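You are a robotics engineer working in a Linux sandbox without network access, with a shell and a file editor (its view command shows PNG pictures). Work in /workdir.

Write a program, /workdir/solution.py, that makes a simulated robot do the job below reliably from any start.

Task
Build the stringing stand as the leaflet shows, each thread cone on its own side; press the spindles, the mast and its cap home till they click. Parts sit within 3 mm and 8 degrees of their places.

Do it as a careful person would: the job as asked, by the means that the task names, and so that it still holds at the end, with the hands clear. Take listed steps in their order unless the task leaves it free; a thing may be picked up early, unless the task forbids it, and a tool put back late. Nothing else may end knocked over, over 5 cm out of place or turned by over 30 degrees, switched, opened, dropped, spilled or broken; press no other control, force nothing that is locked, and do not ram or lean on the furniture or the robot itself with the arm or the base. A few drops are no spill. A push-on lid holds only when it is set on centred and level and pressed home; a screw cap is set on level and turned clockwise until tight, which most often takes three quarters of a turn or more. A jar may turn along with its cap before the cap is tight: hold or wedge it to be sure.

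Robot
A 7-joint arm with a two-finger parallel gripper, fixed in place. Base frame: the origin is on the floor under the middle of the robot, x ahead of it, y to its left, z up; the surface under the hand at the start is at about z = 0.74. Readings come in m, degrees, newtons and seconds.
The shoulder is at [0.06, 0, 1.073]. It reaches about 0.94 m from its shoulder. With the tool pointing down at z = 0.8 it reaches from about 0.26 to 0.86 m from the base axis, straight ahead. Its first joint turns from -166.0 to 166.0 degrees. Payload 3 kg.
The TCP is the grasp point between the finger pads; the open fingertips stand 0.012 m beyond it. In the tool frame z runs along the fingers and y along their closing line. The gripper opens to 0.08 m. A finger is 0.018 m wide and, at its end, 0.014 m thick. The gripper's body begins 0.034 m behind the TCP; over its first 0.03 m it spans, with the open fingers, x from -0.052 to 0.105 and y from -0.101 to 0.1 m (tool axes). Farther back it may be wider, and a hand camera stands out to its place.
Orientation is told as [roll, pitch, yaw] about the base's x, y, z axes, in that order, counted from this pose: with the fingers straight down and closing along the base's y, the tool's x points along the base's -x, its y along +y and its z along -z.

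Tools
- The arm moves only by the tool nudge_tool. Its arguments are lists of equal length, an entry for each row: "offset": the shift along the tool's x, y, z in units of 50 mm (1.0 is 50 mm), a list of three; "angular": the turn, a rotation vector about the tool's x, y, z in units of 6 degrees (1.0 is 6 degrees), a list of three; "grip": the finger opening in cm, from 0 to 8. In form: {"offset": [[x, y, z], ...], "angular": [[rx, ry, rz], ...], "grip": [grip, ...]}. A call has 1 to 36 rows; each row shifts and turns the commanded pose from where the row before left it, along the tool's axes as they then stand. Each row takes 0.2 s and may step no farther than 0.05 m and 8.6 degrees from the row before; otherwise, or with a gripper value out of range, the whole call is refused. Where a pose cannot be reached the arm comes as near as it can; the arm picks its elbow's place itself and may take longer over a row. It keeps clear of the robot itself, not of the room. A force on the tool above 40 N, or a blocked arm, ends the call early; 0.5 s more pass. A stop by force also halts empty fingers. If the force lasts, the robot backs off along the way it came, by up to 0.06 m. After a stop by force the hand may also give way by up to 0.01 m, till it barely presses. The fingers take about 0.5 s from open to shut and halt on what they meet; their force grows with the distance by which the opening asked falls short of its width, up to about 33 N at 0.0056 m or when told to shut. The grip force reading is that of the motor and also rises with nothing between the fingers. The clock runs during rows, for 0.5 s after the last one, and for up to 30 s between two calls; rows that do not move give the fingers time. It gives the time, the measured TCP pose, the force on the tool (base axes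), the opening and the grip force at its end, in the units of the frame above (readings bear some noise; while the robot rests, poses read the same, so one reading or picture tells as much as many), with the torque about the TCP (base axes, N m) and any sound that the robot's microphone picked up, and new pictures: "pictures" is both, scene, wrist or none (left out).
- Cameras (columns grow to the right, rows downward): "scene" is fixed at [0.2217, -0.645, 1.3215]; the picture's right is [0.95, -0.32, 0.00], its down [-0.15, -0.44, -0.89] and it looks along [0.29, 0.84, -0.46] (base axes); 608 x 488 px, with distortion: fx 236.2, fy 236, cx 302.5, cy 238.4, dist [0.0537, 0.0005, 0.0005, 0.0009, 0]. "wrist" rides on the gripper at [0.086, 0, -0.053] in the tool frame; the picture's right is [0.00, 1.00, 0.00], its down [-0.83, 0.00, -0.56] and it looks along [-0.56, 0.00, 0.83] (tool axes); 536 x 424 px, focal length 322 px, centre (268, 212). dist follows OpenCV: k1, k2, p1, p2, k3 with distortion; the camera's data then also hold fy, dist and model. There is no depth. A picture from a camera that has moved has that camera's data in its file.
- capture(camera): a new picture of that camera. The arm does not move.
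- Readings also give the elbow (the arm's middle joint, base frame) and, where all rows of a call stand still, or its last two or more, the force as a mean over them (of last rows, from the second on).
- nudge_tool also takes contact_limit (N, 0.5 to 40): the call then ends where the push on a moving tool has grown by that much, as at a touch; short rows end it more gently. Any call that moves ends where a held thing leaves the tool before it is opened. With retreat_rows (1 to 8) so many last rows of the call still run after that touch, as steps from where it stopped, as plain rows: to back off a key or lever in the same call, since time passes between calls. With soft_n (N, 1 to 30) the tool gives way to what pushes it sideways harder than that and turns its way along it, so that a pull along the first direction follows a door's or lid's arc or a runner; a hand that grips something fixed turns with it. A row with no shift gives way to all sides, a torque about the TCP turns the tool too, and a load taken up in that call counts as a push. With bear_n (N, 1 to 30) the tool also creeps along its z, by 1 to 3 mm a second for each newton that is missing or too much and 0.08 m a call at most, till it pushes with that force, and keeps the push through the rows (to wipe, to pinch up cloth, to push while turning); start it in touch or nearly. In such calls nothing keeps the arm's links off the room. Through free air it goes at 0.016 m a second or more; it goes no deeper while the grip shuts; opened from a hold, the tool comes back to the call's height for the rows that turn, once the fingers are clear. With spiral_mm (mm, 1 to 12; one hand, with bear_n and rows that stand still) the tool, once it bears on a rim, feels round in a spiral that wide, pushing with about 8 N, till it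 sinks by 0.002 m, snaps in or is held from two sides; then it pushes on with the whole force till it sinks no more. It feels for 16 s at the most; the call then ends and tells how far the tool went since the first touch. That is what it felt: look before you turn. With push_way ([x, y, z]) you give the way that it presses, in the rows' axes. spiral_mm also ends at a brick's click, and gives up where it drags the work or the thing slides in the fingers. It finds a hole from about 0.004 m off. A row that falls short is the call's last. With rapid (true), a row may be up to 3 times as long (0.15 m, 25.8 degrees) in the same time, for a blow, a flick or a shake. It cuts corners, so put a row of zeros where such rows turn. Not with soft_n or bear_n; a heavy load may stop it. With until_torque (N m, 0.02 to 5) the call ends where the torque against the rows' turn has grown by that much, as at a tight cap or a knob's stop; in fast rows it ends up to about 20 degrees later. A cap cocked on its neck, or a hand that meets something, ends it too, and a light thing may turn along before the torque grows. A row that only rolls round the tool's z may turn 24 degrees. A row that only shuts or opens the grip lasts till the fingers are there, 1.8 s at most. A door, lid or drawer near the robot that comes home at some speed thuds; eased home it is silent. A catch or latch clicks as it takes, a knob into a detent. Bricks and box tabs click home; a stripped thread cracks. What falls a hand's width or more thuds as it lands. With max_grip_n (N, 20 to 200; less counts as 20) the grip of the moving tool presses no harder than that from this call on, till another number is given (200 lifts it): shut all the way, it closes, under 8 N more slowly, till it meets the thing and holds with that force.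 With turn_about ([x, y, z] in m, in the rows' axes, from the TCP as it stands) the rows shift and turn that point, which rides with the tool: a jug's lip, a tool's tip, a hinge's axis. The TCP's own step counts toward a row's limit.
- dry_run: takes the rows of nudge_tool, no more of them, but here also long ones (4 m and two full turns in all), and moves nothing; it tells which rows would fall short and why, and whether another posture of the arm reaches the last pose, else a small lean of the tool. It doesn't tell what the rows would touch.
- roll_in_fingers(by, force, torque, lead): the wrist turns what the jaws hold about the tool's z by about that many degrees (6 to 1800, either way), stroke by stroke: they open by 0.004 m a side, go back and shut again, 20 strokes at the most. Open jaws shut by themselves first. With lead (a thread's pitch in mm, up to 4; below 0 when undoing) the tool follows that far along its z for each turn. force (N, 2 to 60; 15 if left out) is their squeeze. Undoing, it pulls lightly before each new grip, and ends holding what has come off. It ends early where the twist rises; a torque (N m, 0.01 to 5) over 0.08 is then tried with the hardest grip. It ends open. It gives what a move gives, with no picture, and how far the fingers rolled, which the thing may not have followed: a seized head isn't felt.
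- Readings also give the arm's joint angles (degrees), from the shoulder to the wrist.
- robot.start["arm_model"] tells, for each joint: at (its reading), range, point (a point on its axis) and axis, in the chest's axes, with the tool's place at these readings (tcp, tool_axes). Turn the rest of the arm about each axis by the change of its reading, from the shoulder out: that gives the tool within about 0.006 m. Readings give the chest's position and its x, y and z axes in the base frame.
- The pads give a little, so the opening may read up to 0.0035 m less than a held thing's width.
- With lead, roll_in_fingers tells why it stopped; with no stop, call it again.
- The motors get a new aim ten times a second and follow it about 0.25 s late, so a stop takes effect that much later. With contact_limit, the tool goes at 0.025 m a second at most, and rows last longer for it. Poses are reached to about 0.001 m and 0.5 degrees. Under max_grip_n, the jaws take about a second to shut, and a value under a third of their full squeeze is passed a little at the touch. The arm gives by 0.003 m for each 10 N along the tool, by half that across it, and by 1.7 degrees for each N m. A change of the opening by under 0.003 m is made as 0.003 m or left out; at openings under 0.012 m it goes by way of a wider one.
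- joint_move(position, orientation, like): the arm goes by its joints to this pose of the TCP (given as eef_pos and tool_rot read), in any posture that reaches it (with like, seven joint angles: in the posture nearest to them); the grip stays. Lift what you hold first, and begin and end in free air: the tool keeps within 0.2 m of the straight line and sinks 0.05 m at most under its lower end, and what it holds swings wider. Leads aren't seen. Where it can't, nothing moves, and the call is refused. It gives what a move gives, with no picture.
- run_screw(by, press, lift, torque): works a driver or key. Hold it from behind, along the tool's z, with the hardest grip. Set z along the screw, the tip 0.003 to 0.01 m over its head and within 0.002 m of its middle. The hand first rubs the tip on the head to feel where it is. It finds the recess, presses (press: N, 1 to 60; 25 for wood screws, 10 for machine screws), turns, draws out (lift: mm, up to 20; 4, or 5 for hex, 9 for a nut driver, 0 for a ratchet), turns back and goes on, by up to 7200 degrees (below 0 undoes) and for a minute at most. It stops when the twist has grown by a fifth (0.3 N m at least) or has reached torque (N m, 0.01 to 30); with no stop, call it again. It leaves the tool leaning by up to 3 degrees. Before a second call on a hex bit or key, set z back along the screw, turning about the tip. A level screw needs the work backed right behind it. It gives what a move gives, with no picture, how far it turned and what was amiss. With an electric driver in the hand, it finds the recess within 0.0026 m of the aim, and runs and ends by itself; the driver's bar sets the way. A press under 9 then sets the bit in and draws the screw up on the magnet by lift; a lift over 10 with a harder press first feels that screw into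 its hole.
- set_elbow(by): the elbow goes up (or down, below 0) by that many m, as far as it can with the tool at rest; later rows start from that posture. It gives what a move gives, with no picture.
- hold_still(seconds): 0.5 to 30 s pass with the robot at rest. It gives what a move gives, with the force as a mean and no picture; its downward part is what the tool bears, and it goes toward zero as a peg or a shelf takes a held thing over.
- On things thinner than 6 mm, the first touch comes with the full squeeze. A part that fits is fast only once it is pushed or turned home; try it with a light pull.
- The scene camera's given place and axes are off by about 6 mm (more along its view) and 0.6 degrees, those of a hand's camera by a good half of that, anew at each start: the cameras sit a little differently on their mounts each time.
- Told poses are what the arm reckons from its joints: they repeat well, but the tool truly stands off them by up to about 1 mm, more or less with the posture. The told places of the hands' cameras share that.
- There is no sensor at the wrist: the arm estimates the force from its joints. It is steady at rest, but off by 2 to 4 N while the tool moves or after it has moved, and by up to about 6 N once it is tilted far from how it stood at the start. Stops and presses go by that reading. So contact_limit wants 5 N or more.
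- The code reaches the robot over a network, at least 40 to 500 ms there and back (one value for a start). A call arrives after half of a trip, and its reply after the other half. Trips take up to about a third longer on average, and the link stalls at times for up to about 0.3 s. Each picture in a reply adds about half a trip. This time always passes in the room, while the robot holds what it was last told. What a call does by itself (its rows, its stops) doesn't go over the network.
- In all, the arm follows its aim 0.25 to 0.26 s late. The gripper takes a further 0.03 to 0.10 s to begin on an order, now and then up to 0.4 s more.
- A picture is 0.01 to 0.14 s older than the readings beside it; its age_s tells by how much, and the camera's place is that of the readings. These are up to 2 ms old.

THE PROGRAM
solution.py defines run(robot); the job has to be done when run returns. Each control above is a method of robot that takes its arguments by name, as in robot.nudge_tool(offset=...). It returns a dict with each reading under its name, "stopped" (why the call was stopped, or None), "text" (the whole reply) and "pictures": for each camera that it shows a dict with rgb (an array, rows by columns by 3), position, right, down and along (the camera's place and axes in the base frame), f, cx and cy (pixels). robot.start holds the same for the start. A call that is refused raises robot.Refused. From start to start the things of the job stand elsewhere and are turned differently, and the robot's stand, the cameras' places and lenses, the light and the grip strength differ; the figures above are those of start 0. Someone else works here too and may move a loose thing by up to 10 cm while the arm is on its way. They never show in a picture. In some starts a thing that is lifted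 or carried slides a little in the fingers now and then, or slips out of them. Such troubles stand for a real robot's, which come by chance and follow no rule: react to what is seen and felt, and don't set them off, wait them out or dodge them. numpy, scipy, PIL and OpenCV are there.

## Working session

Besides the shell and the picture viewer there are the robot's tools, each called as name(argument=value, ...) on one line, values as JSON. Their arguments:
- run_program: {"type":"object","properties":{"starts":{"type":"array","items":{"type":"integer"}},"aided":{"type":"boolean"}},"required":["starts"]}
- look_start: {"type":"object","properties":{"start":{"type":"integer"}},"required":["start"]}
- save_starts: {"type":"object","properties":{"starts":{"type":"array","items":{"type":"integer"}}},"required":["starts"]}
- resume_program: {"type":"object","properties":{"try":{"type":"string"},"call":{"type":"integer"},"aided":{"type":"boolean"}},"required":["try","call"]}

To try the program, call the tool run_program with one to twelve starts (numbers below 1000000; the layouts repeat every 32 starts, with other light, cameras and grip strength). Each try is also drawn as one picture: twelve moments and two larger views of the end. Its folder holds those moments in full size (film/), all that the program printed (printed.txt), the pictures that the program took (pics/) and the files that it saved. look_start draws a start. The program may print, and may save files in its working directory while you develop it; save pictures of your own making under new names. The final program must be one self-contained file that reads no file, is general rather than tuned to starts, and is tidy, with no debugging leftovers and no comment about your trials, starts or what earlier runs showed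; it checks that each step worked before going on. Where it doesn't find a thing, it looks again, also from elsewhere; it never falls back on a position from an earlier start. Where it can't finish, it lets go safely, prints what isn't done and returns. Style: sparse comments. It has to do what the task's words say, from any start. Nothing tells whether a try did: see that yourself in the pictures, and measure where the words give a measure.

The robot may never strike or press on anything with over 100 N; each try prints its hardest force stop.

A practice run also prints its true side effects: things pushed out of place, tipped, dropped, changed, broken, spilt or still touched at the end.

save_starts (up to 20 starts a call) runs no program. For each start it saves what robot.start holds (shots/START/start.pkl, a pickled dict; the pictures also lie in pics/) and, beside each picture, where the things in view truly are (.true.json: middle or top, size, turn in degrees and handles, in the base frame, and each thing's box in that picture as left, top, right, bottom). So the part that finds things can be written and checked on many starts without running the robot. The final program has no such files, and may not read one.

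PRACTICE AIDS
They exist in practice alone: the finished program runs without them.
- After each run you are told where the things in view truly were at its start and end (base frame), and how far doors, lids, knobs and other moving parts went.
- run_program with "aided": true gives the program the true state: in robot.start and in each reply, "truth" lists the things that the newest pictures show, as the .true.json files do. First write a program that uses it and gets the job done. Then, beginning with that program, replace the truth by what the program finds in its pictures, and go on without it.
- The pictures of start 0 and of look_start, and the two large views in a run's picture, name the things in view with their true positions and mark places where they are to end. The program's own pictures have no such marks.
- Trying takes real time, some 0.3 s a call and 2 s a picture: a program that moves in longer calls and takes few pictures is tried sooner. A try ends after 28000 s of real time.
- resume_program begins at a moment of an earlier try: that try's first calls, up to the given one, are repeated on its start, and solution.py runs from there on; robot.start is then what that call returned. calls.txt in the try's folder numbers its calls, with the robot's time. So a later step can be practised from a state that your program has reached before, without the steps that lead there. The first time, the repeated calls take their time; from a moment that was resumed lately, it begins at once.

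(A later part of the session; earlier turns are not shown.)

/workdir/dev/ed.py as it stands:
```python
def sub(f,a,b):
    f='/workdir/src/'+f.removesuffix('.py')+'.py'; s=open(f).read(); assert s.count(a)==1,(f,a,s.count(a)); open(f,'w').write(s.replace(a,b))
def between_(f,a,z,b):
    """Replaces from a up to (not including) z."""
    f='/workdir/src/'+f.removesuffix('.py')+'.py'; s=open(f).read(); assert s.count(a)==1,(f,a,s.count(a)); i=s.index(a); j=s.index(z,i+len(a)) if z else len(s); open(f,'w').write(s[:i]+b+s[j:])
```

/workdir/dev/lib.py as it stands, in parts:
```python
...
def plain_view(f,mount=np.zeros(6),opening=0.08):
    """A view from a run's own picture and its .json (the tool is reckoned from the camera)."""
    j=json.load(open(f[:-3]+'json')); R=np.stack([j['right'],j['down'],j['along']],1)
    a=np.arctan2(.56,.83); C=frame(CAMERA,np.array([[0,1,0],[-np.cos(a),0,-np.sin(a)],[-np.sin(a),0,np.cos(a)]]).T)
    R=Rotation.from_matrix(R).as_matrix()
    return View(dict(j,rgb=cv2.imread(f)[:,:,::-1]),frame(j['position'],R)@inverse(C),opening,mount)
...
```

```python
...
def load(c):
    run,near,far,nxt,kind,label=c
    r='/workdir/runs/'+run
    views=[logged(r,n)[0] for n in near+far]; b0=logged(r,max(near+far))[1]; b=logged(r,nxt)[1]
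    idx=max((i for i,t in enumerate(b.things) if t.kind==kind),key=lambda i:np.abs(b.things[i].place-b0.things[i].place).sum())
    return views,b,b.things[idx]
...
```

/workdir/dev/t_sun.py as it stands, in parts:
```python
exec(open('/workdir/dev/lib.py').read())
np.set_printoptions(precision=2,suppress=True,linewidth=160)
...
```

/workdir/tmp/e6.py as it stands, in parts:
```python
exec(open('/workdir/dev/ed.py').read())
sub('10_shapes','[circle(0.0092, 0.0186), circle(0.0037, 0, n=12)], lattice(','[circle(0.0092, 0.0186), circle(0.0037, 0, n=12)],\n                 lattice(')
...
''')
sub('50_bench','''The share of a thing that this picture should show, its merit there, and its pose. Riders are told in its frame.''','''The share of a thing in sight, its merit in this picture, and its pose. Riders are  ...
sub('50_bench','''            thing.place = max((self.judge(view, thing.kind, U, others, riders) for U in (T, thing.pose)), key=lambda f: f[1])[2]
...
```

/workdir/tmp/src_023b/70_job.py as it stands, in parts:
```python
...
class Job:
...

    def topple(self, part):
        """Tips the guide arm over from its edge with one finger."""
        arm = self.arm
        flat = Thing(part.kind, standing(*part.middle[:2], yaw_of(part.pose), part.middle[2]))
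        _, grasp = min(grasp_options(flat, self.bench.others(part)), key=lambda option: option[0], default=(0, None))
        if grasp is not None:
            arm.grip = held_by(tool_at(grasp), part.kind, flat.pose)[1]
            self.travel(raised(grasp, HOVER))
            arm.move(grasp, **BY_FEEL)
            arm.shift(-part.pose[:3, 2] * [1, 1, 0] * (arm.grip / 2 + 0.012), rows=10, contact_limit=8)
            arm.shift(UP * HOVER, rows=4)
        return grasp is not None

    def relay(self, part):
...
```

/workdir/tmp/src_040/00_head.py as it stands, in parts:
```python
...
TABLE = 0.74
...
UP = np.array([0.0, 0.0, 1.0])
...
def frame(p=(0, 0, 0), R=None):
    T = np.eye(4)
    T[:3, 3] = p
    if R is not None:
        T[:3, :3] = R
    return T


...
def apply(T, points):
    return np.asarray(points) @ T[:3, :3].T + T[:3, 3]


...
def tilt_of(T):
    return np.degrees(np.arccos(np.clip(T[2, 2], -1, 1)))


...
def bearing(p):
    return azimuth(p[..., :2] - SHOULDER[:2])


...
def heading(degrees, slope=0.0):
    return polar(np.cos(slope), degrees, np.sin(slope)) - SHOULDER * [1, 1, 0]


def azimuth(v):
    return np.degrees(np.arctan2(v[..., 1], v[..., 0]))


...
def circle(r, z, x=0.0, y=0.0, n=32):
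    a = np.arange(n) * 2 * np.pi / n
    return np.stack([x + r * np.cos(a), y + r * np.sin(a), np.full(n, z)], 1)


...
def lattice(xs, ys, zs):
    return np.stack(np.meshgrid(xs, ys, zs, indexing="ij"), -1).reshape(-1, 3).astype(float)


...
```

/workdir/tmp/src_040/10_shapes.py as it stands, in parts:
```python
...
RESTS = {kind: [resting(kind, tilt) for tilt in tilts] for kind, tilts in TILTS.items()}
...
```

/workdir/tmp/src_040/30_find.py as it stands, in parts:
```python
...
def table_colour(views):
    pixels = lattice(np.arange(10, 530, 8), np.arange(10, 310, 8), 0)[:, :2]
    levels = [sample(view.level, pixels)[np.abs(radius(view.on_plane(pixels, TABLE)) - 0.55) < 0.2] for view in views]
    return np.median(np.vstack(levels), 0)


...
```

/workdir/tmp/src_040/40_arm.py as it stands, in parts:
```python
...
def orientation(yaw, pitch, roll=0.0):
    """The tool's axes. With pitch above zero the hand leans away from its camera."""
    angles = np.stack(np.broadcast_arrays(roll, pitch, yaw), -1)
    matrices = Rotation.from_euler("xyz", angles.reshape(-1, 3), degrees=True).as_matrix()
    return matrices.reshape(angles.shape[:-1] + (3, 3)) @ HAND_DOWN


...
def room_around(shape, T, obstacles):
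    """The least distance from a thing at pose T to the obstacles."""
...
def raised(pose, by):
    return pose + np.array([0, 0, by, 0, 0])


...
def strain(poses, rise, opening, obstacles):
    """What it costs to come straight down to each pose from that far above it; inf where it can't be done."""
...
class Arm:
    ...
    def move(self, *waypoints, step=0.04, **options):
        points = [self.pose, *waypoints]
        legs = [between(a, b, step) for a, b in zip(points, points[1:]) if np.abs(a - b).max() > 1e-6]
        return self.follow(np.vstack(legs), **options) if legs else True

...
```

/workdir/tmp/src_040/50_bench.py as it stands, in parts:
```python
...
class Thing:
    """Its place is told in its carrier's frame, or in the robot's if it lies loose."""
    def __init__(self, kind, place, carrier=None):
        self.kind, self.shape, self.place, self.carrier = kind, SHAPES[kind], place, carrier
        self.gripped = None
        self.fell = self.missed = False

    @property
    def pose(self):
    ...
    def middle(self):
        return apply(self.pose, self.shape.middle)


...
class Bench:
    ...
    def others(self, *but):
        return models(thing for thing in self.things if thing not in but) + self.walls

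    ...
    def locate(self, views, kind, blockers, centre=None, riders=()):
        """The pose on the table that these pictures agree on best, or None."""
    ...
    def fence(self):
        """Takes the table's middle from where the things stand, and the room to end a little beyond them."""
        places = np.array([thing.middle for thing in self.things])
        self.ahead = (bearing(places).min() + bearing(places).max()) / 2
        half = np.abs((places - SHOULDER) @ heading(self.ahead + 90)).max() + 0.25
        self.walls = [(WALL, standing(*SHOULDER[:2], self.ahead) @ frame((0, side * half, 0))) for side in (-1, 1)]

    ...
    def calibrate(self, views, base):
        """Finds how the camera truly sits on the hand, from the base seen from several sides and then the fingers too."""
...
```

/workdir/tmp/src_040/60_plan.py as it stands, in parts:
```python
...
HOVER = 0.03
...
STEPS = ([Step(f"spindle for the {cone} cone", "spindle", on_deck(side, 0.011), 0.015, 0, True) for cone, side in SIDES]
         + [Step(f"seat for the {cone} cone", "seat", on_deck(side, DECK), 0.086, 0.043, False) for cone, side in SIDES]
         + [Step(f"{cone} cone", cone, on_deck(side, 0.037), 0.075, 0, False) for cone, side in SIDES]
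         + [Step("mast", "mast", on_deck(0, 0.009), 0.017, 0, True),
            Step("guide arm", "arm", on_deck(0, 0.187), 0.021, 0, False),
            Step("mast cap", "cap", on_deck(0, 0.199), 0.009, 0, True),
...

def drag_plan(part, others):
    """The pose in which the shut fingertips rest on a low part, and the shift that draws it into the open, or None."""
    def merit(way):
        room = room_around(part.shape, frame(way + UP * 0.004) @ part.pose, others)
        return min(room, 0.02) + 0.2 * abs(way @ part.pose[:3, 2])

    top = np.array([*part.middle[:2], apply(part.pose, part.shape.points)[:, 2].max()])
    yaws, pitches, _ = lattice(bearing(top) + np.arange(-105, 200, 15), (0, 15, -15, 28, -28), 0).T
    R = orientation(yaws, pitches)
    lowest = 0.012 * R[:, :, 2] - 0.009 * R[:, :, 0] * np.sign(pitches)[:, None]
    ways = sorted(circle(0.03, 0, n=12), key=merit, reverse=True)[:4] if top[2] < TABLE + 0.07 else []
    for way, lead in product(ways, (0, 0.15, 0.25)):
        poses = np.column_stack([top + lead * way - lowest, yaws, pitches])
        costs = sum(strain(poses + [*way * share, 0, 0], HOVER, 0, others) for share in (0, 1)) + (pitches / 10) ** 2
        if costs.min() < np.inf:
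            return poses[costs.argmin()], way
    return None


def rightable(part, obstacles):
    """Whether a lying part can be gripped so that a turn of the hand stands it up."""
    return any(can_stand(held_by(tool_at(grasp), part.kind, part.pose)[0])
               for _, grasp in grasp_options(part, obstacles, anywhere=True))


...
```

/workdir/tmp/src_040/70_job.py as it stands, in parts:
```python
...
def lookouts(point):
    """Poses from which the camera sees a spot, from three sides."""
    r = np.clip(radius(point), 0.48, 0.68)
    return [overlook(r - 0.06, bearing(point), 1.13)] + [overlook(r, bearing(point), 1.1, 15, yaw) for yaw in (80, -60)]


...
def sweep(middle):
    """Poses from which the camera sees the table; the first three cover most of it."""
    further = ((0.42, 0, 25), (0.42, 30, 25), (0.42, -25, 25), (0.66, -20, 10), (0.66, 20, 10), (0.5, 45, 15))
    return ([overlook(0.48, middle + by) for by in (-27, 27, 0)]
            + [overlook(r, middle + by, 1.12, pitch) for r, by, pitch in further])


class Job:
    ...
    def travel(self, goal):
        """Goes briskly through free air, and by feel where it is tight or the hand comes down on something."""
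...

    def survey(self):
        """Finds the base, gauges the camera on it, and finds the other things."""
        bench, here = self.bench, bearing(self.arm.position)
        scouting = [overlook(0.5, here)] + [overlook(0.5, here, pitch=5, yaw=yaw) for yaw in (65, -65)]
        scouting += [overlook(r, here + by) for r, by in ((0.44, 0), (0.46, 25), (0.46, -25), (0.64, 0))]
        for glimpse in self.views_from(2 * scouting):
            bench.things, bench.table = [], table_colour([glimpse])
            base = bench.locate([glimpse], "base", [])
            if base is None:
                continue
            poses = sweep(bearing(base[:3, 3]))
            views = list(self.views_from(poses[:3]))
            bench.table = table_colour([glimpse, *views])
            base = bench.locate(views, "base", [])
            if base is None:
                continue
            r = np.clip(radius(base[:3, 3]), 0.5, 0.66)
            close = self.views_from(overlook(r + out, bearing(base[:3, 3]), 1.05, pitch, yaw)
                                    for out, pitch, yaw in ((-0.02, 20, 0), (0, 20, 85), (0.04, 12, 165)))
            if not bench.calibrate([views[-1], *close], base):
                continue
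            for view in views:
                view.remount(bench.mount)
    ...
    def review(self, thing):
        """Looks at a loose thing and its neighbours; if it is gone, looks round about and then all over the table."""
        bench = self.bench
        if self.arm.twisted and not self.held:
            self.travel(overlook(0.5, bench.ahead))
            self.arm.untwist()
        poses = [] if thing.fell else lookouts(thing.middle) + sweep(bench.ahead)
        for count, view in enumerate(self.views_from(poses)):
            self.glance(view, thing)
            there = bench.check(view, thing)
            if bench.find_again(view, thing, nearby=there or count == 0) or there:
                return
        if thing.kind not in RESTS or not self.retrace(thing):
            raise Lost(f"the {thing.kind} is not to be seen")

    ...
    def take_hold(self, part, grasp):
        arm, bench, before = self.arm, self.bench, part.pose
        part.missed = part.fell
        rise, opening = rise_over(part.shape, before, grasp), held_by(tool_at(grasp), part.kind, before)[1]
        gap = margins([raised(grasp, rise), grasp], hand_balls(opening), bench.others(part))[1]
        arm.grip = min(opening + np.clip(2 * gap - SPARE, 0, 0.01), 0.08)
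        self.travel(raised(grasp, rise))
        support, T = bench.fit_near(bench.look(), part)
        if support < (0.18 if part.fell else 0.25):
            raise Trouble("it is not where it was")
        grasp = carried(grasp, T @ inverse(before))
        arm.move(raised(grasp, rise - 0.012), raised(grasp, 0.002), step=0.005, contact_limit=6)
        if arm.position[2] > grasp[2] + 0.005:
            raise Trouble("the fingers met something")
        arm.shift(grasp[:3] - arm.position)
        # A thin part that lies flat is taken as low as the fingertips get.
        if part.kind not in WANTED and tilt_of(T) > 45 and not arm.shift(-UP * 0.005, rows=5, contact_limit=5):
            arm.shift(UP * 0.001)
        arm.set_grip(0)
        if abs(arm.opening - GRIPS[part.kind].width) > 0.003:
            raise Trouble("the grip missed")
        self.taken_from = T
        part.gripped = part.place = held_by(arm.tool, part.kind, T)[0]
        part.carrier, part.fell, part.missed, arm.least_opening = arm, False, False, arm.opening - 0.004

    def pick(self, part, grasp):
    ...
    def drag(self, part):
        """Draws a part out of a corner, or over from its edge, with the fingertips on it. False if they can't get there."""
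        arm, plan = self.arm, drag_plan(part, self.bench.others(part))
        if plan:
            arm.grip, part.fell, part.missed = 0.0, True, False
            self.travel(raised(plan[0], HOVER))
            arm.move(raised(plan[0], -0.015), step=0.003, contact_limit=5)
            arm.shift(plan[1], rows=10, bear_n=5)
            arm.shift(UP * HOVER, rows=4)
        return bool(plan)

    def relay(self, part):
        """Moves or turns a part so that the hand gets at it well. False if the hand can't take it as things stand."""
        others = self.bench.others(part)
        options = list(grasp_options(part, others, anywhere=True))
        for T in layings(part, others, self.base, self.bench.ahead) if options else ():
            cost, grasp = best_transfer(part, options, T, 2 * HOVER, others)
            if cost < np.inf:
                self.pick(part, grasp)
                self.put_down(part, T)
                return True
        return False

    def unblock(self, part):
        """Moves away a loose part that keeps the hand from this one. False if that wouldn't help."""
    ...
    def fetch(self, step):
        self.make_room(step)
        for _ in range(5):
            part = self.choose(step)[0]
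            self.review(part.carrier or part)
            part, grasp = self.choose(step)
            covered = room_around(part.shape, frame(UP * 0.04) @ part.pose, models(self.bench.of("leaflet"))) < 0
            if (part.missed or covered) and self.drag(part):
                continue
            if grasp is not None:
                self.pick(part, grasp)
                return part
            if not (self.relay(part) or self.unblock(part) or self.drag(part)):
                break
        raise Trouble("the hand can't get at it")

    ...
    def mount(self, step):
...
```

View /workdir/tmp/a.png

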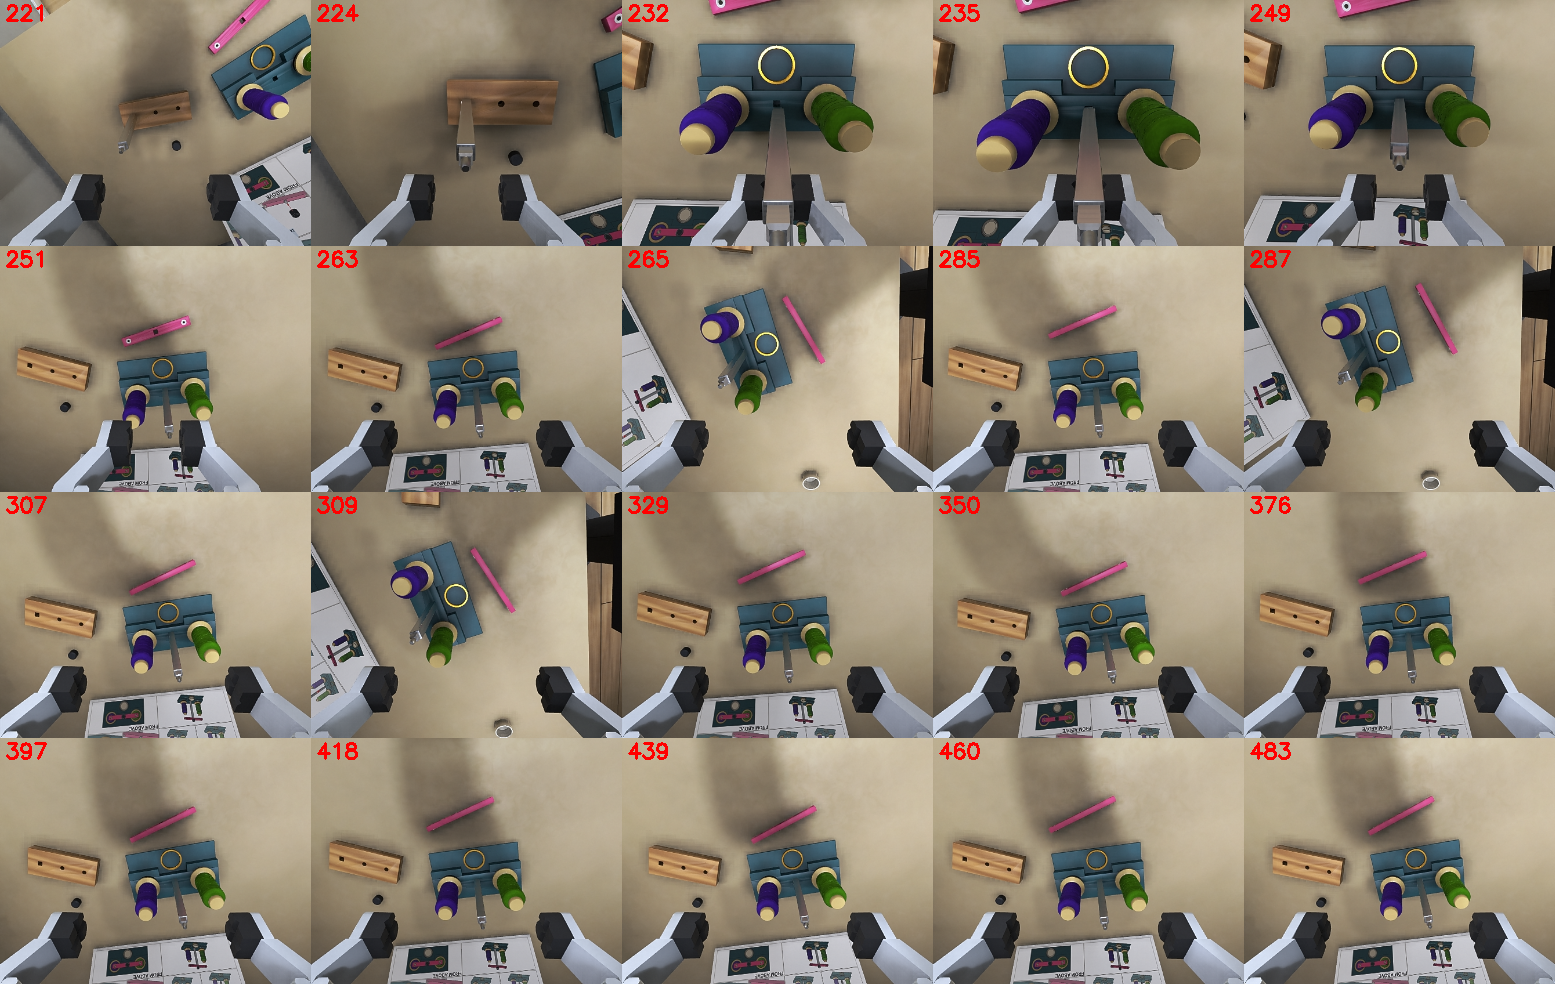

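```bash
cd /workdir && python3 - <<'E'
import cv2, numpy as np
ids=[254,267,270,274,277,293,296,299,314,318,321,342]
ims=[]
for i in ids:
    im=cv2.resize(cv2.imread(f'runs/040_start164/pics/{i:03d}_wrist.png'),None,fx=.74,fy=.74); cv2.putText(im,str(i),(5,20),0,0.7,(0,0,255),2); ims.append(im)
cv2.imwrite('tmp/a.png',np.vstack([np.hstack(ims[i:i+4]) for i in range(0,12,4)]))
E
ls dev; sed -n 210,228p runs/040_start164/calls.txt | tr '\n' ';'; ls dev/*res* 2>/dev/null; cat dev/dropper.py
```

```text
bundle.py
collect.py
colours.py
crop.py
dropper.py
drops.py
ed.py
exp_reach.py
exp_slide.py
exp_survey.py
exp_untwist.py
exp_wrist.py
explore_base.py
fing0.py
fing1.py
fing2.py
fing3.py
fing4.py
fing5.py
fing6.py
fing7.py
fit0.py
geo.py
geo2.py
geo_base.py
hand.py
leaf.py
leaf2.py
leaf3.py
leaf4.py
lg.sh
lib.py
mont.py
ov.py
ovh.py
show.py
sim.py
sim_fall.py
sim_shake.py
st_stand.py
sun.py
sun2.py
sun3.py
survey_sheet.py
t_base.py
t_bear.py
t_c1.py
t_cal.py
t_cand.py
t_cand2.py
t_cand3.py
t_cand4.py
t_cand5.py
t_cand6.py
t_cup2.py
t_cup3.py
t_cupmap.py
t_end.py
t_fall.py
t_find.py
t_ghost.py
t_ghost2.py
t_ghost3.py
t_held.py
t_held2.py
t_mh.py
t_plan.py
t_reach.py
t_rel.py
t_route87.py
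t_slid.py
t_slid2.py
t_stock.py
t_sun.py
t_sun2.py
t_thr.py
topview.py
truths.py
wrap.py
210 485.3 s nudge_tool;211 486.3 s nudge_tool;212 487.7 s nudge_tool;213 489.8 s nudge_tool;214 490.1 s capture;215 493.1 s nudge_tool;216 493.4 s capture;217 498.6 s nudge_tool;218 501.8 s nudge_tool;219 502.1 s capture;220 505.2 s nudge_tool;221 506.2 s nudge_tool;222 507.6 s nudge_tool;223 509.2 s nudge_tool;224 511.2 s nudge_tool;225 513.3 s nudge_tool;226 517.6 s nudge_tool;227 517.9 s capture;228 521.7 s nudge_tool;

# ---- development: lets parts fall on their way
_line_up = Job.line_up
DROP = {}
def line_up(self, part, step):
    arm = self.arm
    if not DROP:
        DROP["rng"] = rng = np.random.default_rng(int(abs(arm.robot.start["pictures"]["scene"]["rgb"].astype(float).sum())) % 100003)
        DROP["steps"] = {STEPS[i].name for i in rng.choice(10, 3, replace=False, p=np.array([2, 2, 1, 1, 1, 1, 3, 1.5, 1.5, 1.5]) / 15.5)}
    rng = DROP["rng"]
    if step.name in DROP["steps"]:
        DROP["steps"].remove(step.name)
        rise = step.entry - step.drop + HOVER
        cost, pose = best_placing(part.kind, part.place, frame(UP * step.drop) @ self.base.pose @ step.place, rise, self.bench.others(part))
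        balls = np.vstack([hand_balls(arm.opening), thing_balls(part.shape, part.place)])
        route = [arm.pose, *plan_route(arm.pose, raised(pose, rise + .03), balls, self.bench.others(part), CRUISE)]
        poses = np.vstack([between(a, b, .04) for a, b in zip(route, route[1:]) if np.abs(a - b).max() > 1e-6])
        n = max(1, int(len(poses) * rng.uniform(.25, .8)))
        lean = rng.choice([0, 20, -20])
        poses[:n + 3, 4] += lean * np.minimum(np.arange(1, len(poses[:n + 3]) + 1) / max(n, 5), 1)
        arm.follow(poses[:n])
        least, arm.least_opening, arm.grip = arm.least_opening, 0, min(.08, GRIPS[part.kind].width + .012)
        print(f"#{STATE['n']} DROP {part.kind} {lean}"); log("DROP", short(part))
        arm.follow(poses[n:n + 3])
        arm.least_opening, arm.grip = least, 0
        arm.move(raised(arm.pose, .02), step=.004)
    return _line_up(self, part, step)
Job.line_up = line_up
```

View /workdir/tmp/a.png

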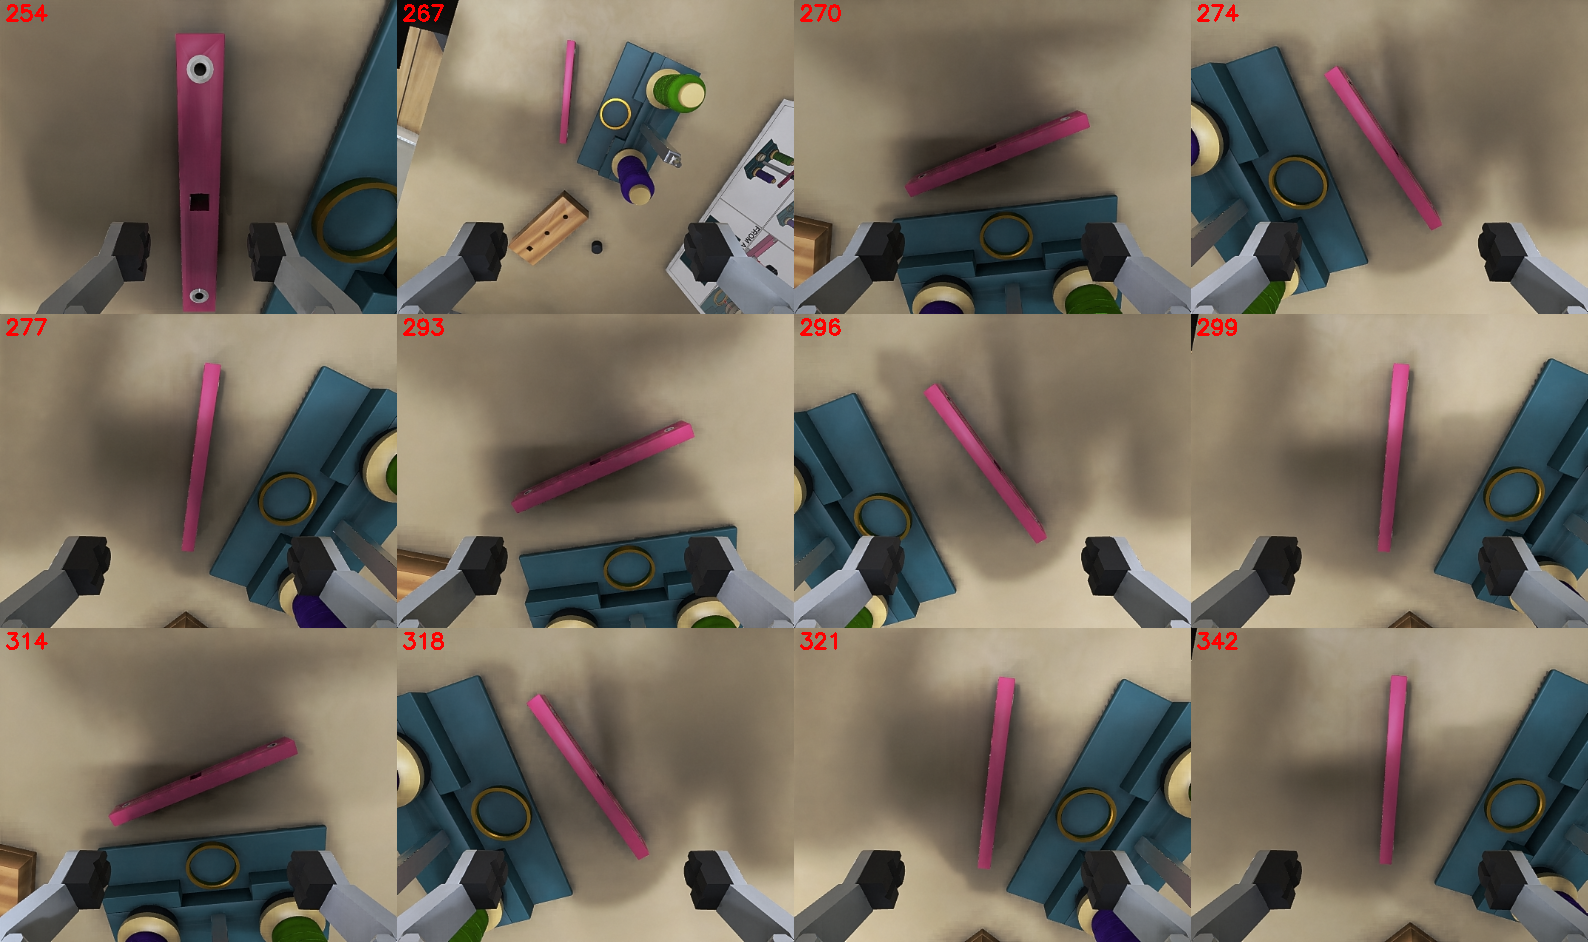

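```bash
cd /workdir && sed -n 1,99p src/40_arm.py | sed -n 25,99p; cat mk.sh; grep -n "mount guide arm" -A4 runs/039_start1092/log.txt | cut -c1-120 | head; ls runs/039_start1092/*.pkl | sed 's/.*v//; s/.pkl//' | sort -n | tr '\n' ' '
```

```text
    in_plane = np.abs((z * left).sum(1)) < 0.02
    out = unit(ahead)
    for _ in range(8):
        wrist = corner - 0.088 * out
        span = np.linalg.norm(wrist - SHOULDER, axis=1)
        bend = np.arccos(np.clip((span ** 2 + fore ** 2 - upper ** 2) / (2 * span * fore), -1, 1))
        slope = np.arctan2(wrist[:, 2] - SHOULDER[2], radius(wrist)) - bend - np.radians(12.1)
        # The elbow yields a little, so the wrist swings as if the forearm were flatter.
        flatter = heading(bearing(wrist), slope + np.radians(8))
        out = unit(np.where(in_plane[:, None], ahead, flatter - (flatter * z).sum(1, keepdims=True) * z))
    forearm, side = heading(bearing(wrist), slope), np.cross(out, z)
    flex = np.degrees(np.arctan2((flatter * out).sum(1), (flatter * z).sum(1)))
    swing = np.degrees(np.arccos(np.clip((out * unit(ahead)).sum(1), -1, 1)))
    nominal = poses[:, 3] - bearing(p)
    twist = nominal + wrap(np.degrees(np.arctan2(-(R[:, :, 0] * side).sum(1), -(R[:, :, 0] * out).sum(1))) - nominal)
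    ease = np.min([(0.7165 - span) / 0.03, (span - 0.21) / 0.07, (flex + 16) / 50, (90 - swing) / 40,
                   (twist + 110) / 25, (202 - twist) / 20], 0)
    centres = np.stack([corner, wrist, wrist + 0.06 * side, wrist - 0.06 * side,
                        wrist - 0.1 * forearm, wrist - 0.2 * forearm], 1)
    radii = np.broadcast_to([0.052, 0.055, 0.055, 0.055, 0.06, 0.06], centres.shape[:2])
    return ease, np.concatenate([centres, radii[..., None]], 2)


def hand_balls(opening):
    balls = [(x, y, -0.044, 0.010) for x in (-0.011, 0.011) for y in np.linspace(-0.093, 0.093, 15)]
    balls += [(0, y, -0.066, 0.027) for y in np.linspace(-0.077, 0.077, 9)]
    balls += [(0, y, -0.096, 0.032) for y in np.linspace(-0.072, 0.072, 7)]
    balls += [(0, 0, z, 0.046) for z in (-0.115, -0.14, -0.17)] + [(0, -0.06, -0.13, 0.032)]
    balls += [(-0.042, y, z, 0.012) for y in (-0.014, 0, 0.014) for z in (-0.052, -0.068, -0.084)]
    balls += [(0.089, y, -0.06, 0.02) for y in (-0.008, 0.008)] + [(0.04, 0, -0.09, 0.013), (0.06, 0, -0.078, 0.013)]
    for side in (-1, 1):
        y = opening / 2
        balls += [(x, side * (y + 0.0075), z, 0.0065) for x in (-0.003, 0.003) for z in (0.0055, -0.004)]
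        balls += [(0, side * (y + 0.014), z, 0.012) for z in (-0.015, -0.028)]
    return np.array(balls, float)


def thing_balls(shape, T):
    """Balls that cover a thing at pose T."""
    balls = []
    for solid in shape.solids:
        size = max(solid.half.min(), min(np.median(solid.half), 0.012))
        spans = np.maximum(solid.half - size, 0)
        counts = np.ceil(1.5 * spans / size - 0.2).astype(int) + 1
        centres = solid.middle + lattice(*map(np.linspace, -spans, spans, counts))
        balls += [[*centre, 1.15 * size] for centre in apply(T, centres)]
    return np.array(balls)


def room_around(shape, T, obstacles):
    """The least distance from a thing at pose T to the obstacles."""
    def one_way(a, A, b, B):
        points = apply(inverse(B) @ A, np.vstack([a.points, a.core]))
        return min(solid.distance(points).min() for solid in b.solids)

    return min(min(one_way(shape, T, *other), one_way(*other, shape, T)) for other in obstacles)


def clearance(poses, balls, obstacles, links=None):
    """For each pose, the gap from the balls (tool frame) to each obstacle, and each ball's height."""
    centres = np.einsum("nij,bj->nbi", orientation(poses[:, 3], poses[:, 4]), balls[:, :3]) + poses[:, None, :3]
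    radii = np.broadcast_to(balls[:, 3], centres.shape[:2])
    heights = centres[..., 2] - radii - TABLE
    if links is not None:
        centres, radii = np.concatenate([centres, links[..., :3]], 1), np.concatenate([radii, links[..., 3]], 1)
    gaps = np.full((len(poses), len(obstacles) + 1), 0.06)
    for i, (shape, T) in enumerate(obstacles):
        near = ((centres - apply(T, shape.middle)) ** 2).sum(-1) < (radii + shape.size + 0.06) ** 2
        if near.any():
            local = apply(inverse(T), centres[near])
            gap = np.full(radii.shape, 0.06)
            gap[near] = np.min([s.distance(local) for s in shape.solids], 0) - radii[near]
            gaps[:, i] = gap.min(1)
    return gaps, heights

cd /workdir; cat src/*.py "$@" > solution.py; python3 -c "import ast;ast.parse(open('/workdir/solution.py').read())"
475:  > mount guide arm
476-    > fetch guide arm
477-      > make_room guide arm
478-      choose guide arm -> (arm[0.4750 -0.0151 0.7400 y107.1 t0.0] (0.4750 -0.0151 0.7560 y-72.9 p15.0)) s0.54
479-      > review arm[0.4750 -0.0151 0.7400 y107.1 t0.0]
2 4 6 8 10 12 14 16 19 26 29 42 44 47 54 57 71 73 76 83 86 91 93 96 99 102 109 112 120 122 125 132 135 143 145 148 155 158 163 165 168 175 178 191 193 196 203 206 214 216 219 226 229 239 241 244 251 254 259 262 
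```

```bash
cd /workdir && python3 - <<'E'
exec(open('dev/ed.py').read())
between_('60_plan','def drag_plan(part, others):','def rightable(','''def top_of(part):
    return np.array([*part.middle[:2], apply(part.pose, part.shape.points)[:, 2].max()])


def fingertips_at(point, way, others):
    """The easiest pose with the shut fingertips at a point, from which they can also shift that way, or None."""
    yaws, pitches, _ = lattice(bearing(point) + np.arange(-105, 200, 15), (0, 15, -15, 28, -28), 0).T
    R = orientation(yaws, pitches)
    lowest = 0.012 * R[:, :, 2] - 0.009 * R[:, :, 0] * np.sign(pitches)[:, None]
    poses = np.column_stack([point - lowest, yaws, pitches])
    costs = sum(strain(poses + [*way * share, 0, 0], HOVER, 0, others) for share in (0, 1)) + (pitches / 10) ** 2
    return poses[costs.argmin()] if costs.min() < np.inf else None


def drag_plan(part, others):
    """The pose in which the fingertips rest on a low part, and the shift that draws it into the open, or None."""
    def merit(way):
        room = room_around(part.shape, frame(way + UP * 0.004) @ part.pose, others)
        return min(room, 0.02) + 0.2 * abs(way @ part.pose[:3, 2])

    top = top_of(part)
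    ways = sorted(circle(0.03, 0, n=12), key=merit, reverse=True)[:4] if top[2] < TABLE + 0.07 else []
    for way, lead in product(ways, (0, 0.15, 0.25)):
        if (pose := fingertips_at(top + lead * way, way, others)) is not None:
            return pose, way
    return None


def topple_plan(part, others):
    """The pose with the fingertips beside a bar that stands on edge, and the shift that tips it over, or None."""
    def room(way):
        return room_around(part.shape, frame(0.025 * way + UP * 0.004) @ part.pose, others)

    across = heading(azimuth(part.pose[:3, 2]))
    for way in sorted((across, -across), key=room, reverse=True):
        shift = 0.042 * way + UP * 0.004
        pose = fingertips_at(top_of(part) - 0.03 * way - UP * 0.006, shift, others)
        if pose is not None and room(way) > 0:
            return pose, shift
    return None


''')
sub('70_job','''        """Draws a part out of a corner, or over from its edge, with the fingertips on it. False if they can't get there."""''','''        """Draws a part out of a corner with the fingertips on it. False if they can't get there."""''')
sub('70_job','''    def relay(self, part):''','''    def topple(self, part):
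        """Tips the guide arm over if it stands on edge. False if it doesn't, or if there is no room."""
        arm, on_edge = self.arm, part.kind == "arm" and abs(tilt_of(part.pose) - 90) < 45
        plan = on_edge and topple_plan(part, self.bench.others(part))
        if plan:
            arm.grip = 0.0
            self.travel(raised(plan[0], HOVER))
            if arm.move(plan[0], step=0.004, contact_limit=6):
                arm.shift(plan[1], rows=10, contact_limit=8)
            arm.shift(UP * HOVER, rows=4)
        return bool(plan)

    def relay(self, part):''')
sub('70_job','if not (self.relay(part) or self.unblock(part)','if not (self.topple(part) or self.relay(part) or self.unblock(part)')
E
cat > dev/mkresume.py <<'E'
# usage: mkresume.py RUN(with plain pictures) DONOR_RUN DONOR_VIEW FIRST_STEP  -> dev/resume.py
exec(open('/workdir/dev/lib.py').read())
run,donor,n,first=sys.argv[1],sys.argv[2],int(sys.argv[3]),int(sys.argv[4])
V=[plain_view(f) for f in sorted(glob.glob(f'/workdir/runs/{run}/pics/*wrist.png'))[1:8]]
b=Bench(None); b.table=table_colour(V[:4]); B=b.locate(V[1:4],'base',[]); print(b.calibrate([V[3],*V[4:7]],B),b.mount)
d=pickle.load(open(f'/workdir/runs/{donor}/v{n}.pkl','rb'))
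open('/workdir/dev/resume.py','w').write(f'''

def survey(self):
    b=self.bench; b.mount=np.array({b.mount.tolist()}); b.table=np.array({b.table.tolist()})
    rows={[(k,T.round(5).tolist(),c) for k,T,c in d['things']]}
    b.things=[Thing(k,np.array(T)) for k,T,c in rows]
    for t,(k,T,c) in zip(b.things,rows): t.carrier=None if c<0 else b.things[c]
    b.fence(); self.arm.grip=self.arm.opening
Job.survey=survey
_carry=Job.carry_out
def carry_out(self,step):
    if STEPS.index(step)<{first}: return self.faults.pop(step.name)
    return _carry(self,step)
Job.carry_out=carry_out
''')
E
OMP_NUM_THREADS=1 python3 dev/mkresume.py 040_start164 039_start1092 216 7 && sh mk.sh dev/wrap.py dev/resume.py
```

```text
True [-0.00052297  0.00159647 -0.00311246 -0.00552389  0.00109523 -0.00212531]
```

resume_program(try="040_start164", call=226)

```text
start 164: the program ran to its end; ended at 518 s after 0 calls; force stops 0; side effects: none; picture: runs/041_start164/film.png
truly, at the start (base frame, m): stringing stand base middle [0.605, 0.004, 0.753], turned -85.0 degrees; cone seat middle [0.517, 0.175, 0.751], turned -15.0 degrees; lime thread cone middle [0.701, 0.188, 0.798], turned 26.0 degrees; cone seat middle [0.769, 0.437, 0.751], turned -54.0 degrees; violet thread cone middle [0.484, 0.32, 0.798], turned 99.0 degrees; thread guide arm middle [0.476, -0.014, 0.746], turned 107.0 degrees; small bead cup middle [0.534, 0.438, 0.753], turned 44.0 degrees; cone spindle middle [0.581, -0.222, 0.803], turned -107.0 degrees; cone spindle middle [0.565, -0.275, 0.803], turned -107.0 degrees; square mast middle [0.548, -0.327, 0.85], turned -107.0 degrees; mast cap middle [0.679, -0.272, 0.75], turned -156.0 degrees; spindle block middle [0.565, -0.275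, 0.754], turned -107.0 degrees
truly, at the end (base frame, m): stringing stand base middle [0.605, 0.004, 0.753], turned -85.0 degrees; cone seat middle [0.618, 0.076, 0.777], turned -64.0 degrees; lime thread cone middle [0.617, 0.075, 0.835], turned 14.0 degrees; cone seat middle [0.632, -0.064, 0.777], turned 97.0 degrees; violet thread cone middle [0.633, -0.064, 0.835], turned 25.0 degrees; thread guide arm middle [0.481, -0.01, 0.751], turned 111.0 degrees; small bead cup middle [0.534, 0.438, 0.753], turned 44.0 degrees; square mast middle [0.625, 0.006, 0.849], turned -85.0 degrees; mast cap middle [0.679, -0.272, 0.75], turned -156.0 degrees
ValueError: min() iterable argument is empty
0 calls 0 pics 0s cpu 0s
```

```bash
cd /workdir; tail -22 runs/041_start164/log.txt | cut -c1-150; grep -n "view216\|view20[0-9]\|mount " runs/039_start1092/log.txt | cut -c1-110 | tail -22
```

```text
  File "solution.py", line 1914, in g
    r = f(self, *a, **k)
  File "solution.py", line 1841, in carry_out
    return self.mount(step)
           ~~~~~~~~~~^^^^^^
  File "solution.py", line 1914, in g
    r = f(self, *a, **k)
  File "solution.py", line 1803, in mount
    part = self.held or self.fetch(step)
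                        ~~~~~~~~~~^^^^^^
  File "solution.py", line 1914, in g
    r = f(self, *a, **k)
  File "solution.py", line 1705, in fetch
    part = self.choose(step)[0]
           ~~~~~~~~~~~^^^^^^
  File "solution.py", line 1914, in g
    r = f(self, *a, **k)
  File "solution.py", line 1700, in choose
    return min(plans, key=lambda plan: (not plan[1].fell, plan[0]))[1:]
           ~~~^^^^^^^^^^^^^^^^^^^^^^^^^^^^^^^^^^^^^^^^^^^^^^^^^^^^^
ValueError: min() iterable argument is empty

32:  > mount spindle for the lime cone
97:  > mount spindle for the violet cone
163:  > mount seat for the lime cone
218:  > mount seat for the violet cone
248:  > mount seat for the violet cone
306:  > mount lime cone
362:  > mount violet cone
414:  > mount mast
475:  > mount guide arm
509:        fit_held view203 arm[0.6224 0.0068 0.9774 y-83.7 t0.2] -> 0.6642 s0.10
510:        fit_base view203 -> [0.6041 0.0035 0.7402 y-84.6 t0.0] s0.72
516:        fit_held view206 arm[0.6241 0.0060 0.9527 y-84.5 t0.3] -> 0.6953 s0.11
517:        fit_base view206 -> [0.6041 0.0036 0.7403 y-84.6 t0.0] s0.61
529:  > mount mast cap
536:        > glance view216 cap[0.6778 -0.2729 0.7400 y-0.0 t0.0]
543:        locate (view216) cap [ 0.6787 -0.2724  0.7493] () -> [0.6787 -0.2724 0.7400 y0.0 t0.0] s0.58
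544:        find_again view216 cap[0.6787 -0.2724 0.7400 y-0.0 t0.0] -> True s0.58
586:  > mount bead cup
```

```bash
cd /workdir && OMP_NUM_THREADS=1 python3 dev/mkresume.py 040_start164 039_start1092 193 7 && sh mk.sh dev/wrap.py dev/resume.py
```

```text
True [-0.00052297  0.00159647 -0.00311246 -0.00552389  0.00109523 -0.00212531]
```

resume_program(try="040_start164", call=226)

```text
start 164: the program ran to its end; ended at 716 s after 68 calls; force stops 0; side effects: none; picture: runs/042_start164/film.png
truly, at the start (base frame, m): stringing stand base middle [0.605, 0.004, 0.753], turned -85.0 degrees; cone seat middle [0.517, 0.175, 0.751], turned -15.0 degrees; lime thread cone middle [0.701, 0.188, 0.798], turned 26.0 degrees; cone seat middle [0.769, 0.437, 0.751], turned -54.0 degrees; violet thread cone middle [0.484, 0.32, 0.798], turned 99.0 degrees; thread guide arm middle [0.476, -0.014, 0.746], turned 107.0 degrees; small bead cup middle [0.534, 0.438, 0.753], turned 44.0 degrees; cone spindle middle [0.581, -0.222, 0.803], turned -107.0 degrees; cone spindle middle [0.565, -0.275, 0.803], turned -107.0 degrees; square mast middle [0.548, -0.327, 0.85], turned -107.0 degrees; mast cap middle [0.679, -0.272, 0.75], turned -156.0 degrees; spindle block middle [0.565, -0.275, 0.754], turned -107.0 degrees
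truly, at the end (base frame, m): stringing stand base middle [0.605, 0.004, 0.753], turned -85.0 degrees; cone seat middle [0.618, 0.076, 0.777], turned -64.0 degrees; lime thread cone middle [0.617, 0.075, 0.835], turned 14.0 degrees; cone seat middle [0.632, -0.064, 0.777], turned 97.0 degrees; violet thread cone middle [0.633, -0.064, 0.835], turned 25.0 degrees; thread guide arm middle [0.481, -0.01, 0.751], turned 111.0 degrees; small bead cup middle [0.534, 0.438, 0.753], turned 44.0 degrees; square mast middle [0.625, 0.006, 0.849], turned -85.0 degrees; mast cap middle [0.679, -0.272, 0.75], turned -156.0 degrees; spindle block middle [0.565, -0.275, 0.754], turned -107.0 degrees
#9 take_hold: it is not where it was
#17 take_hold: it is not where it was
#27 take_hold: it is not where it was
#35 take_hold: it is not where it was
#43 take_hold: it is not where it was
#53 take_hold: it is not where it was
#61 take_hold: it is not where it was
#67 take_hold: it is not where it was
Stopped: it is not where it was
Not done: guide arm (it is not where it was)
Not done: mast cap (not begun)
Not done: bead cup (not begun)
68 calls 25 pics 109s cpu 40s
```

```bash
cd /workdir && grep -v "riders\|travel\|glance" runs/042_start164/log.txt | sed -n 1,45p | cut -c1-150
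```

```text
fence  -> None s0.00
> carry_out guide arm
  > mount guide arm
    > fetch guide arm
      > make_room guide arm
      choose guide arm -> (arm[0.4750 -0.0151 0.7400 y107.1 t0.0] (0.4750 -0.0151 0.7560 y-72.9 p15.0)) s0.00
      > review arm[0.4750 -0.0151 0.7400 y107.1 t0.0]
          #1 t519.4 x1 [0.4799, -0.0155, 1.1306] [0.0, 15.1, -2.0] F[0.6, -1.2, -1.7] w0.0798 j3=-35.5 j5=-8.9 
        check view2 arm[0.4750 -0.0151 0.7400 y107.1 t0.0] -> False s0.19
        locate (view2) arm [ 0.475  -0.0151  0.746 ] () -> None s0.15
        find_again view2 arm[0.4750 -0.0151 0.7400 y107.1 t0.0] -> False s0.15
          #3 t524.4 x12 [0.5399, -0.0174, 1.0998] [0.1, 15.1, 78.0] F[0.1, 1.4, -1.0] w0.0798 j3=-41.4 j5=-24.7 
        check view4 arm[0.4750 -0.0151 0.7400 y107.1 t0.0] -> False s0.27
        locate (view4) arm None () -> None s0.25
        find_again view4 arm[0.4750 -0.0151 0.7400 y107.1 t0.0] -> False s0.25
          #5 t531.0 x21 [0.5394, -0.017, 1.0997] [0.3, 15.0, -62.2] F[-0.3, 1.4, -2.9] w0.0798 j3=-41.5 j5=5.9 
        check view6 arm[0.4750 -0.0151 0.7400 y107.1 t0.0] -> False s0.29
        locate (view6) arm None () -> [0.4846 -0.0082 0.7400 y111.1 t0.0] s0.31
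        find_again view6 arm[0.4750 -0.0151 0.7400 y107.1 t0.0] -> True s0.29
      choose guide arm -> (arm[0.4846 -0.0082 0.7400 y111.1 t0.0] (0.4846 -0.0082 0.7560 y-68.9 p15.0)) s0.29
      > pick arm[0.4846 -0.0082 0.7400 y111.1 t0.0] (0.4846 -0.0082 0.7560 y-68.9 p15.0)
        > take_hold arm[0.4846 -0.0082 0.7400 y111.1 t0.0] (0.4846 -0.0082 0.7560 y-68.9 p15.0)
            #7 t536.2 x9 [0.4838, -0.0089, 0.8435] [-0.1, 15.0, -68.8] F[2.0, 1.6, -0.6] w0.0438 j3=-40.2 j5=36.2 
            #8 t539.2 x11 [0.4852, -0.0077, 0.7942] [-0.1, 15.0, -68.9] F[-0.4, 0.6, -1.7] w0.0438 j3=-33.3 j5=48.3 
          fit_near view9 arm[0.4846 -0.0082 0.7400 y111.1 t0.0] -> (0.2178 [0.4834 -0.0074 0.7400 y111.1 t0.0]) s0.22
          !! Trouble take_hold it is not where it was
  > recover it is not where it was guide arm
    #10 t541.8 x6 [0.4847, -0.0076, 0.8437] [-0.1, 14.9, -68.9] F[-0.2, 0.9, -2.9] w0.0438 j3=-39.2 j5=35.8 
  > mount guide arm
    > fetch guide arm
      > make_room guide arm
      choose guide arm -> (arm[0.4846 -0.0082 0.7400 y111.1 t0.0] (0.4846 -0.0082 0.7560 y-68.9 p15.0)) s0.22
      > review arm[0.4846 -0.0082 0.7400 y111.1 t0.0]
          #11 t546.0 x12 [0.4791, -0.0089, 1.1298] [0.1, 15.0, -1.3] F[-0.1, 2.0, -1.6] w0.0438 j3=-40.1 j5=-10.5 
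        check view12 arm[0.4846 -0.0082 0.7400 y111.1 t0.0] -> False s0.25
        locate (view12) arm [ 0.4846 -0.0082  0.746 ] () -> None s0.15
        find_again view12 arm[0.4846 -0.0082 0.7400 y111.1 t0.0] -> False s0.15
          #13 t550.7 x12 [0.5405, -0.009, 1.1007] [0.1, 14.9, 78.9] F[0.1, -0.2, -2.7] w0.0438 j3=-46.9 j5=-26.5 
        check view14 arm[0.4846 -0.0082 0.7400 y111.1 t0.0] -> False s0.30
        locate (view14) arm None () -> [0.2839 -0.0107 0.7400 y90.0 t0.0] s0.25
        find_again view14 arm[0.4846 -0.0082 0.7400 y111.1 t0.0] -> True s0.30
      choose guide arm -> (arm[0.2839 -0.0107 0.7400 y90.0 t0.0] (0.2839 -0.0107 0.7573 y-90.0 p40.0)) s0.30
      > pick arm[0.2839 -0.0107 0.7400 y90.0 t0.0] (0.2839 -0.0107 0.7573 y-90.0 p40.0)
        > take_hold arm[0.2839 -0.0107 0.7400 y90.0 t0.0] (0.2839 -0.0107 0.7573 y-90.0 p40.0)
            #15 t564.6 x36 [0.284, -0.0409, 0.8145] [0.3, 40.2, -89.8] F[1.1, 0.7, -1.4] w0.0438 j3=-68.3 j5=50.3 
```

```bash
cd /workdir && python3 - <<'E'
exec(open('dev/ed.py').read())
sub('50_bench','''        self.fell = self.missed = False
''','''        self.fell = self.missed = False
        self.tries = 0
''')
sub('70_job','''        poses = [] if thing.fell else lookouts(thing.middle) + sweep(bench.ahead)
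''','''        # A part that keeps eluding the hand may have been knocked over.
        upset = thing.fell or thing.tries > 1 and thing.kind in RESTS
        poses = [] if upset else lookouts(thing.middle) + sweep(bench.ahead)
''')
sub('70_job','''        part.missed = part.fell
''','''        part.missed, part.tries = part.fell, part.tries + 1
''')
sub('70_job','''        part.carrier, part.fell, part.missed, arm.least_opening = arm, False, False, arm.opening - 0.004
''','''        part.carrier, part.fell, part.missed, part.tries = arm, False, False, 0
        arm.least_opening = arm.opening - 0.004
''')
E
sh mk.sh dev/wrap.py dev/resume.py
```

```text
(no output)
```

resume_program(try="040_start164", call=226)

```text
start 164: the program ran to its end; ended at 1501 s after 398 calls; force stops 1, the hardest at 40 N; side effects: ss arm on the floor; picture: runs/043_start164/film.png
truly, at the start (base frame, m): stringing stand base middle [0.605, 0.004, 0.753], turned -85.0 degrees; cone seat middle [0.517, 0.175, 0.751], turned -15.0 degrees; lime thread cone middle [0.701, 0.188, 0.798], turned 26.0 degrees; cone seat middle [0.769, 0.437, 0.751], turned -54.0 degrees; violet thread cone middle [0.484, 0.32, 0.798], turned 99.0 degrees; thread guide arm middle [0.476, -0.014, 0.746], turned 107.0 degrees; small bead cup middle [0.534, 0.438, 0.753], turned 44.0 degrees; cone spindle middle [0.581, -0.222, 0.803], turned -107.0 degrees; cone spindle middle [0.565, -0.275, 0.803], turned -107.0 degrees; square mast middle [0.548, -0.327, 0.85], turned -107.0 degrees; mast cap middle [0.679, -0.272, 0.75], turned -156.0 degrees; spindle block middle [0.565, -0.275, 0.754], turned -107.0 degrees
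truly, at the end (base frame, m): stringing stand base middle [0.605, 0.004, 0.753], turned -85.0 degrees; cone seat middle [0.618, 0.076, 0.777], turned -64.0 degrees; lime thread cone middle [0.617, 0.075, 0.835], turned 14.0 degrees; cone seat middle [0.632, -0.064, 0.777], turned 97.0 degrees; violet thread cone middle [0.633, -0.064, 0.835], turned 25.0 degrees; small bead cup middle [0.534, 0.438, 0.753], turned 44.0 degrees; square mast middle [0.625, 0.006, 0.849], turned -85.0 degrees; mast cap middle [0.679, -0.272, 0.75], turned -156.0 degrees; spindle block middle [0.565, -0.275, 0.754], turned -107.0 degrees
#9 take_hold: it is not where it was
#19 take_hold: it is not where it was
#122 fetch: the hand can't get at it
#297 fetch: the hand can't get at it
#398 review: the arm is not to be seen
Stopped: the arm is not to be seen
Not done: guide arm (the arm is not to be seen)
Not done: mast cap (not begun)
Not done: bead cup (not begun)
398 calls 141 pics 565s cpu 172s
```

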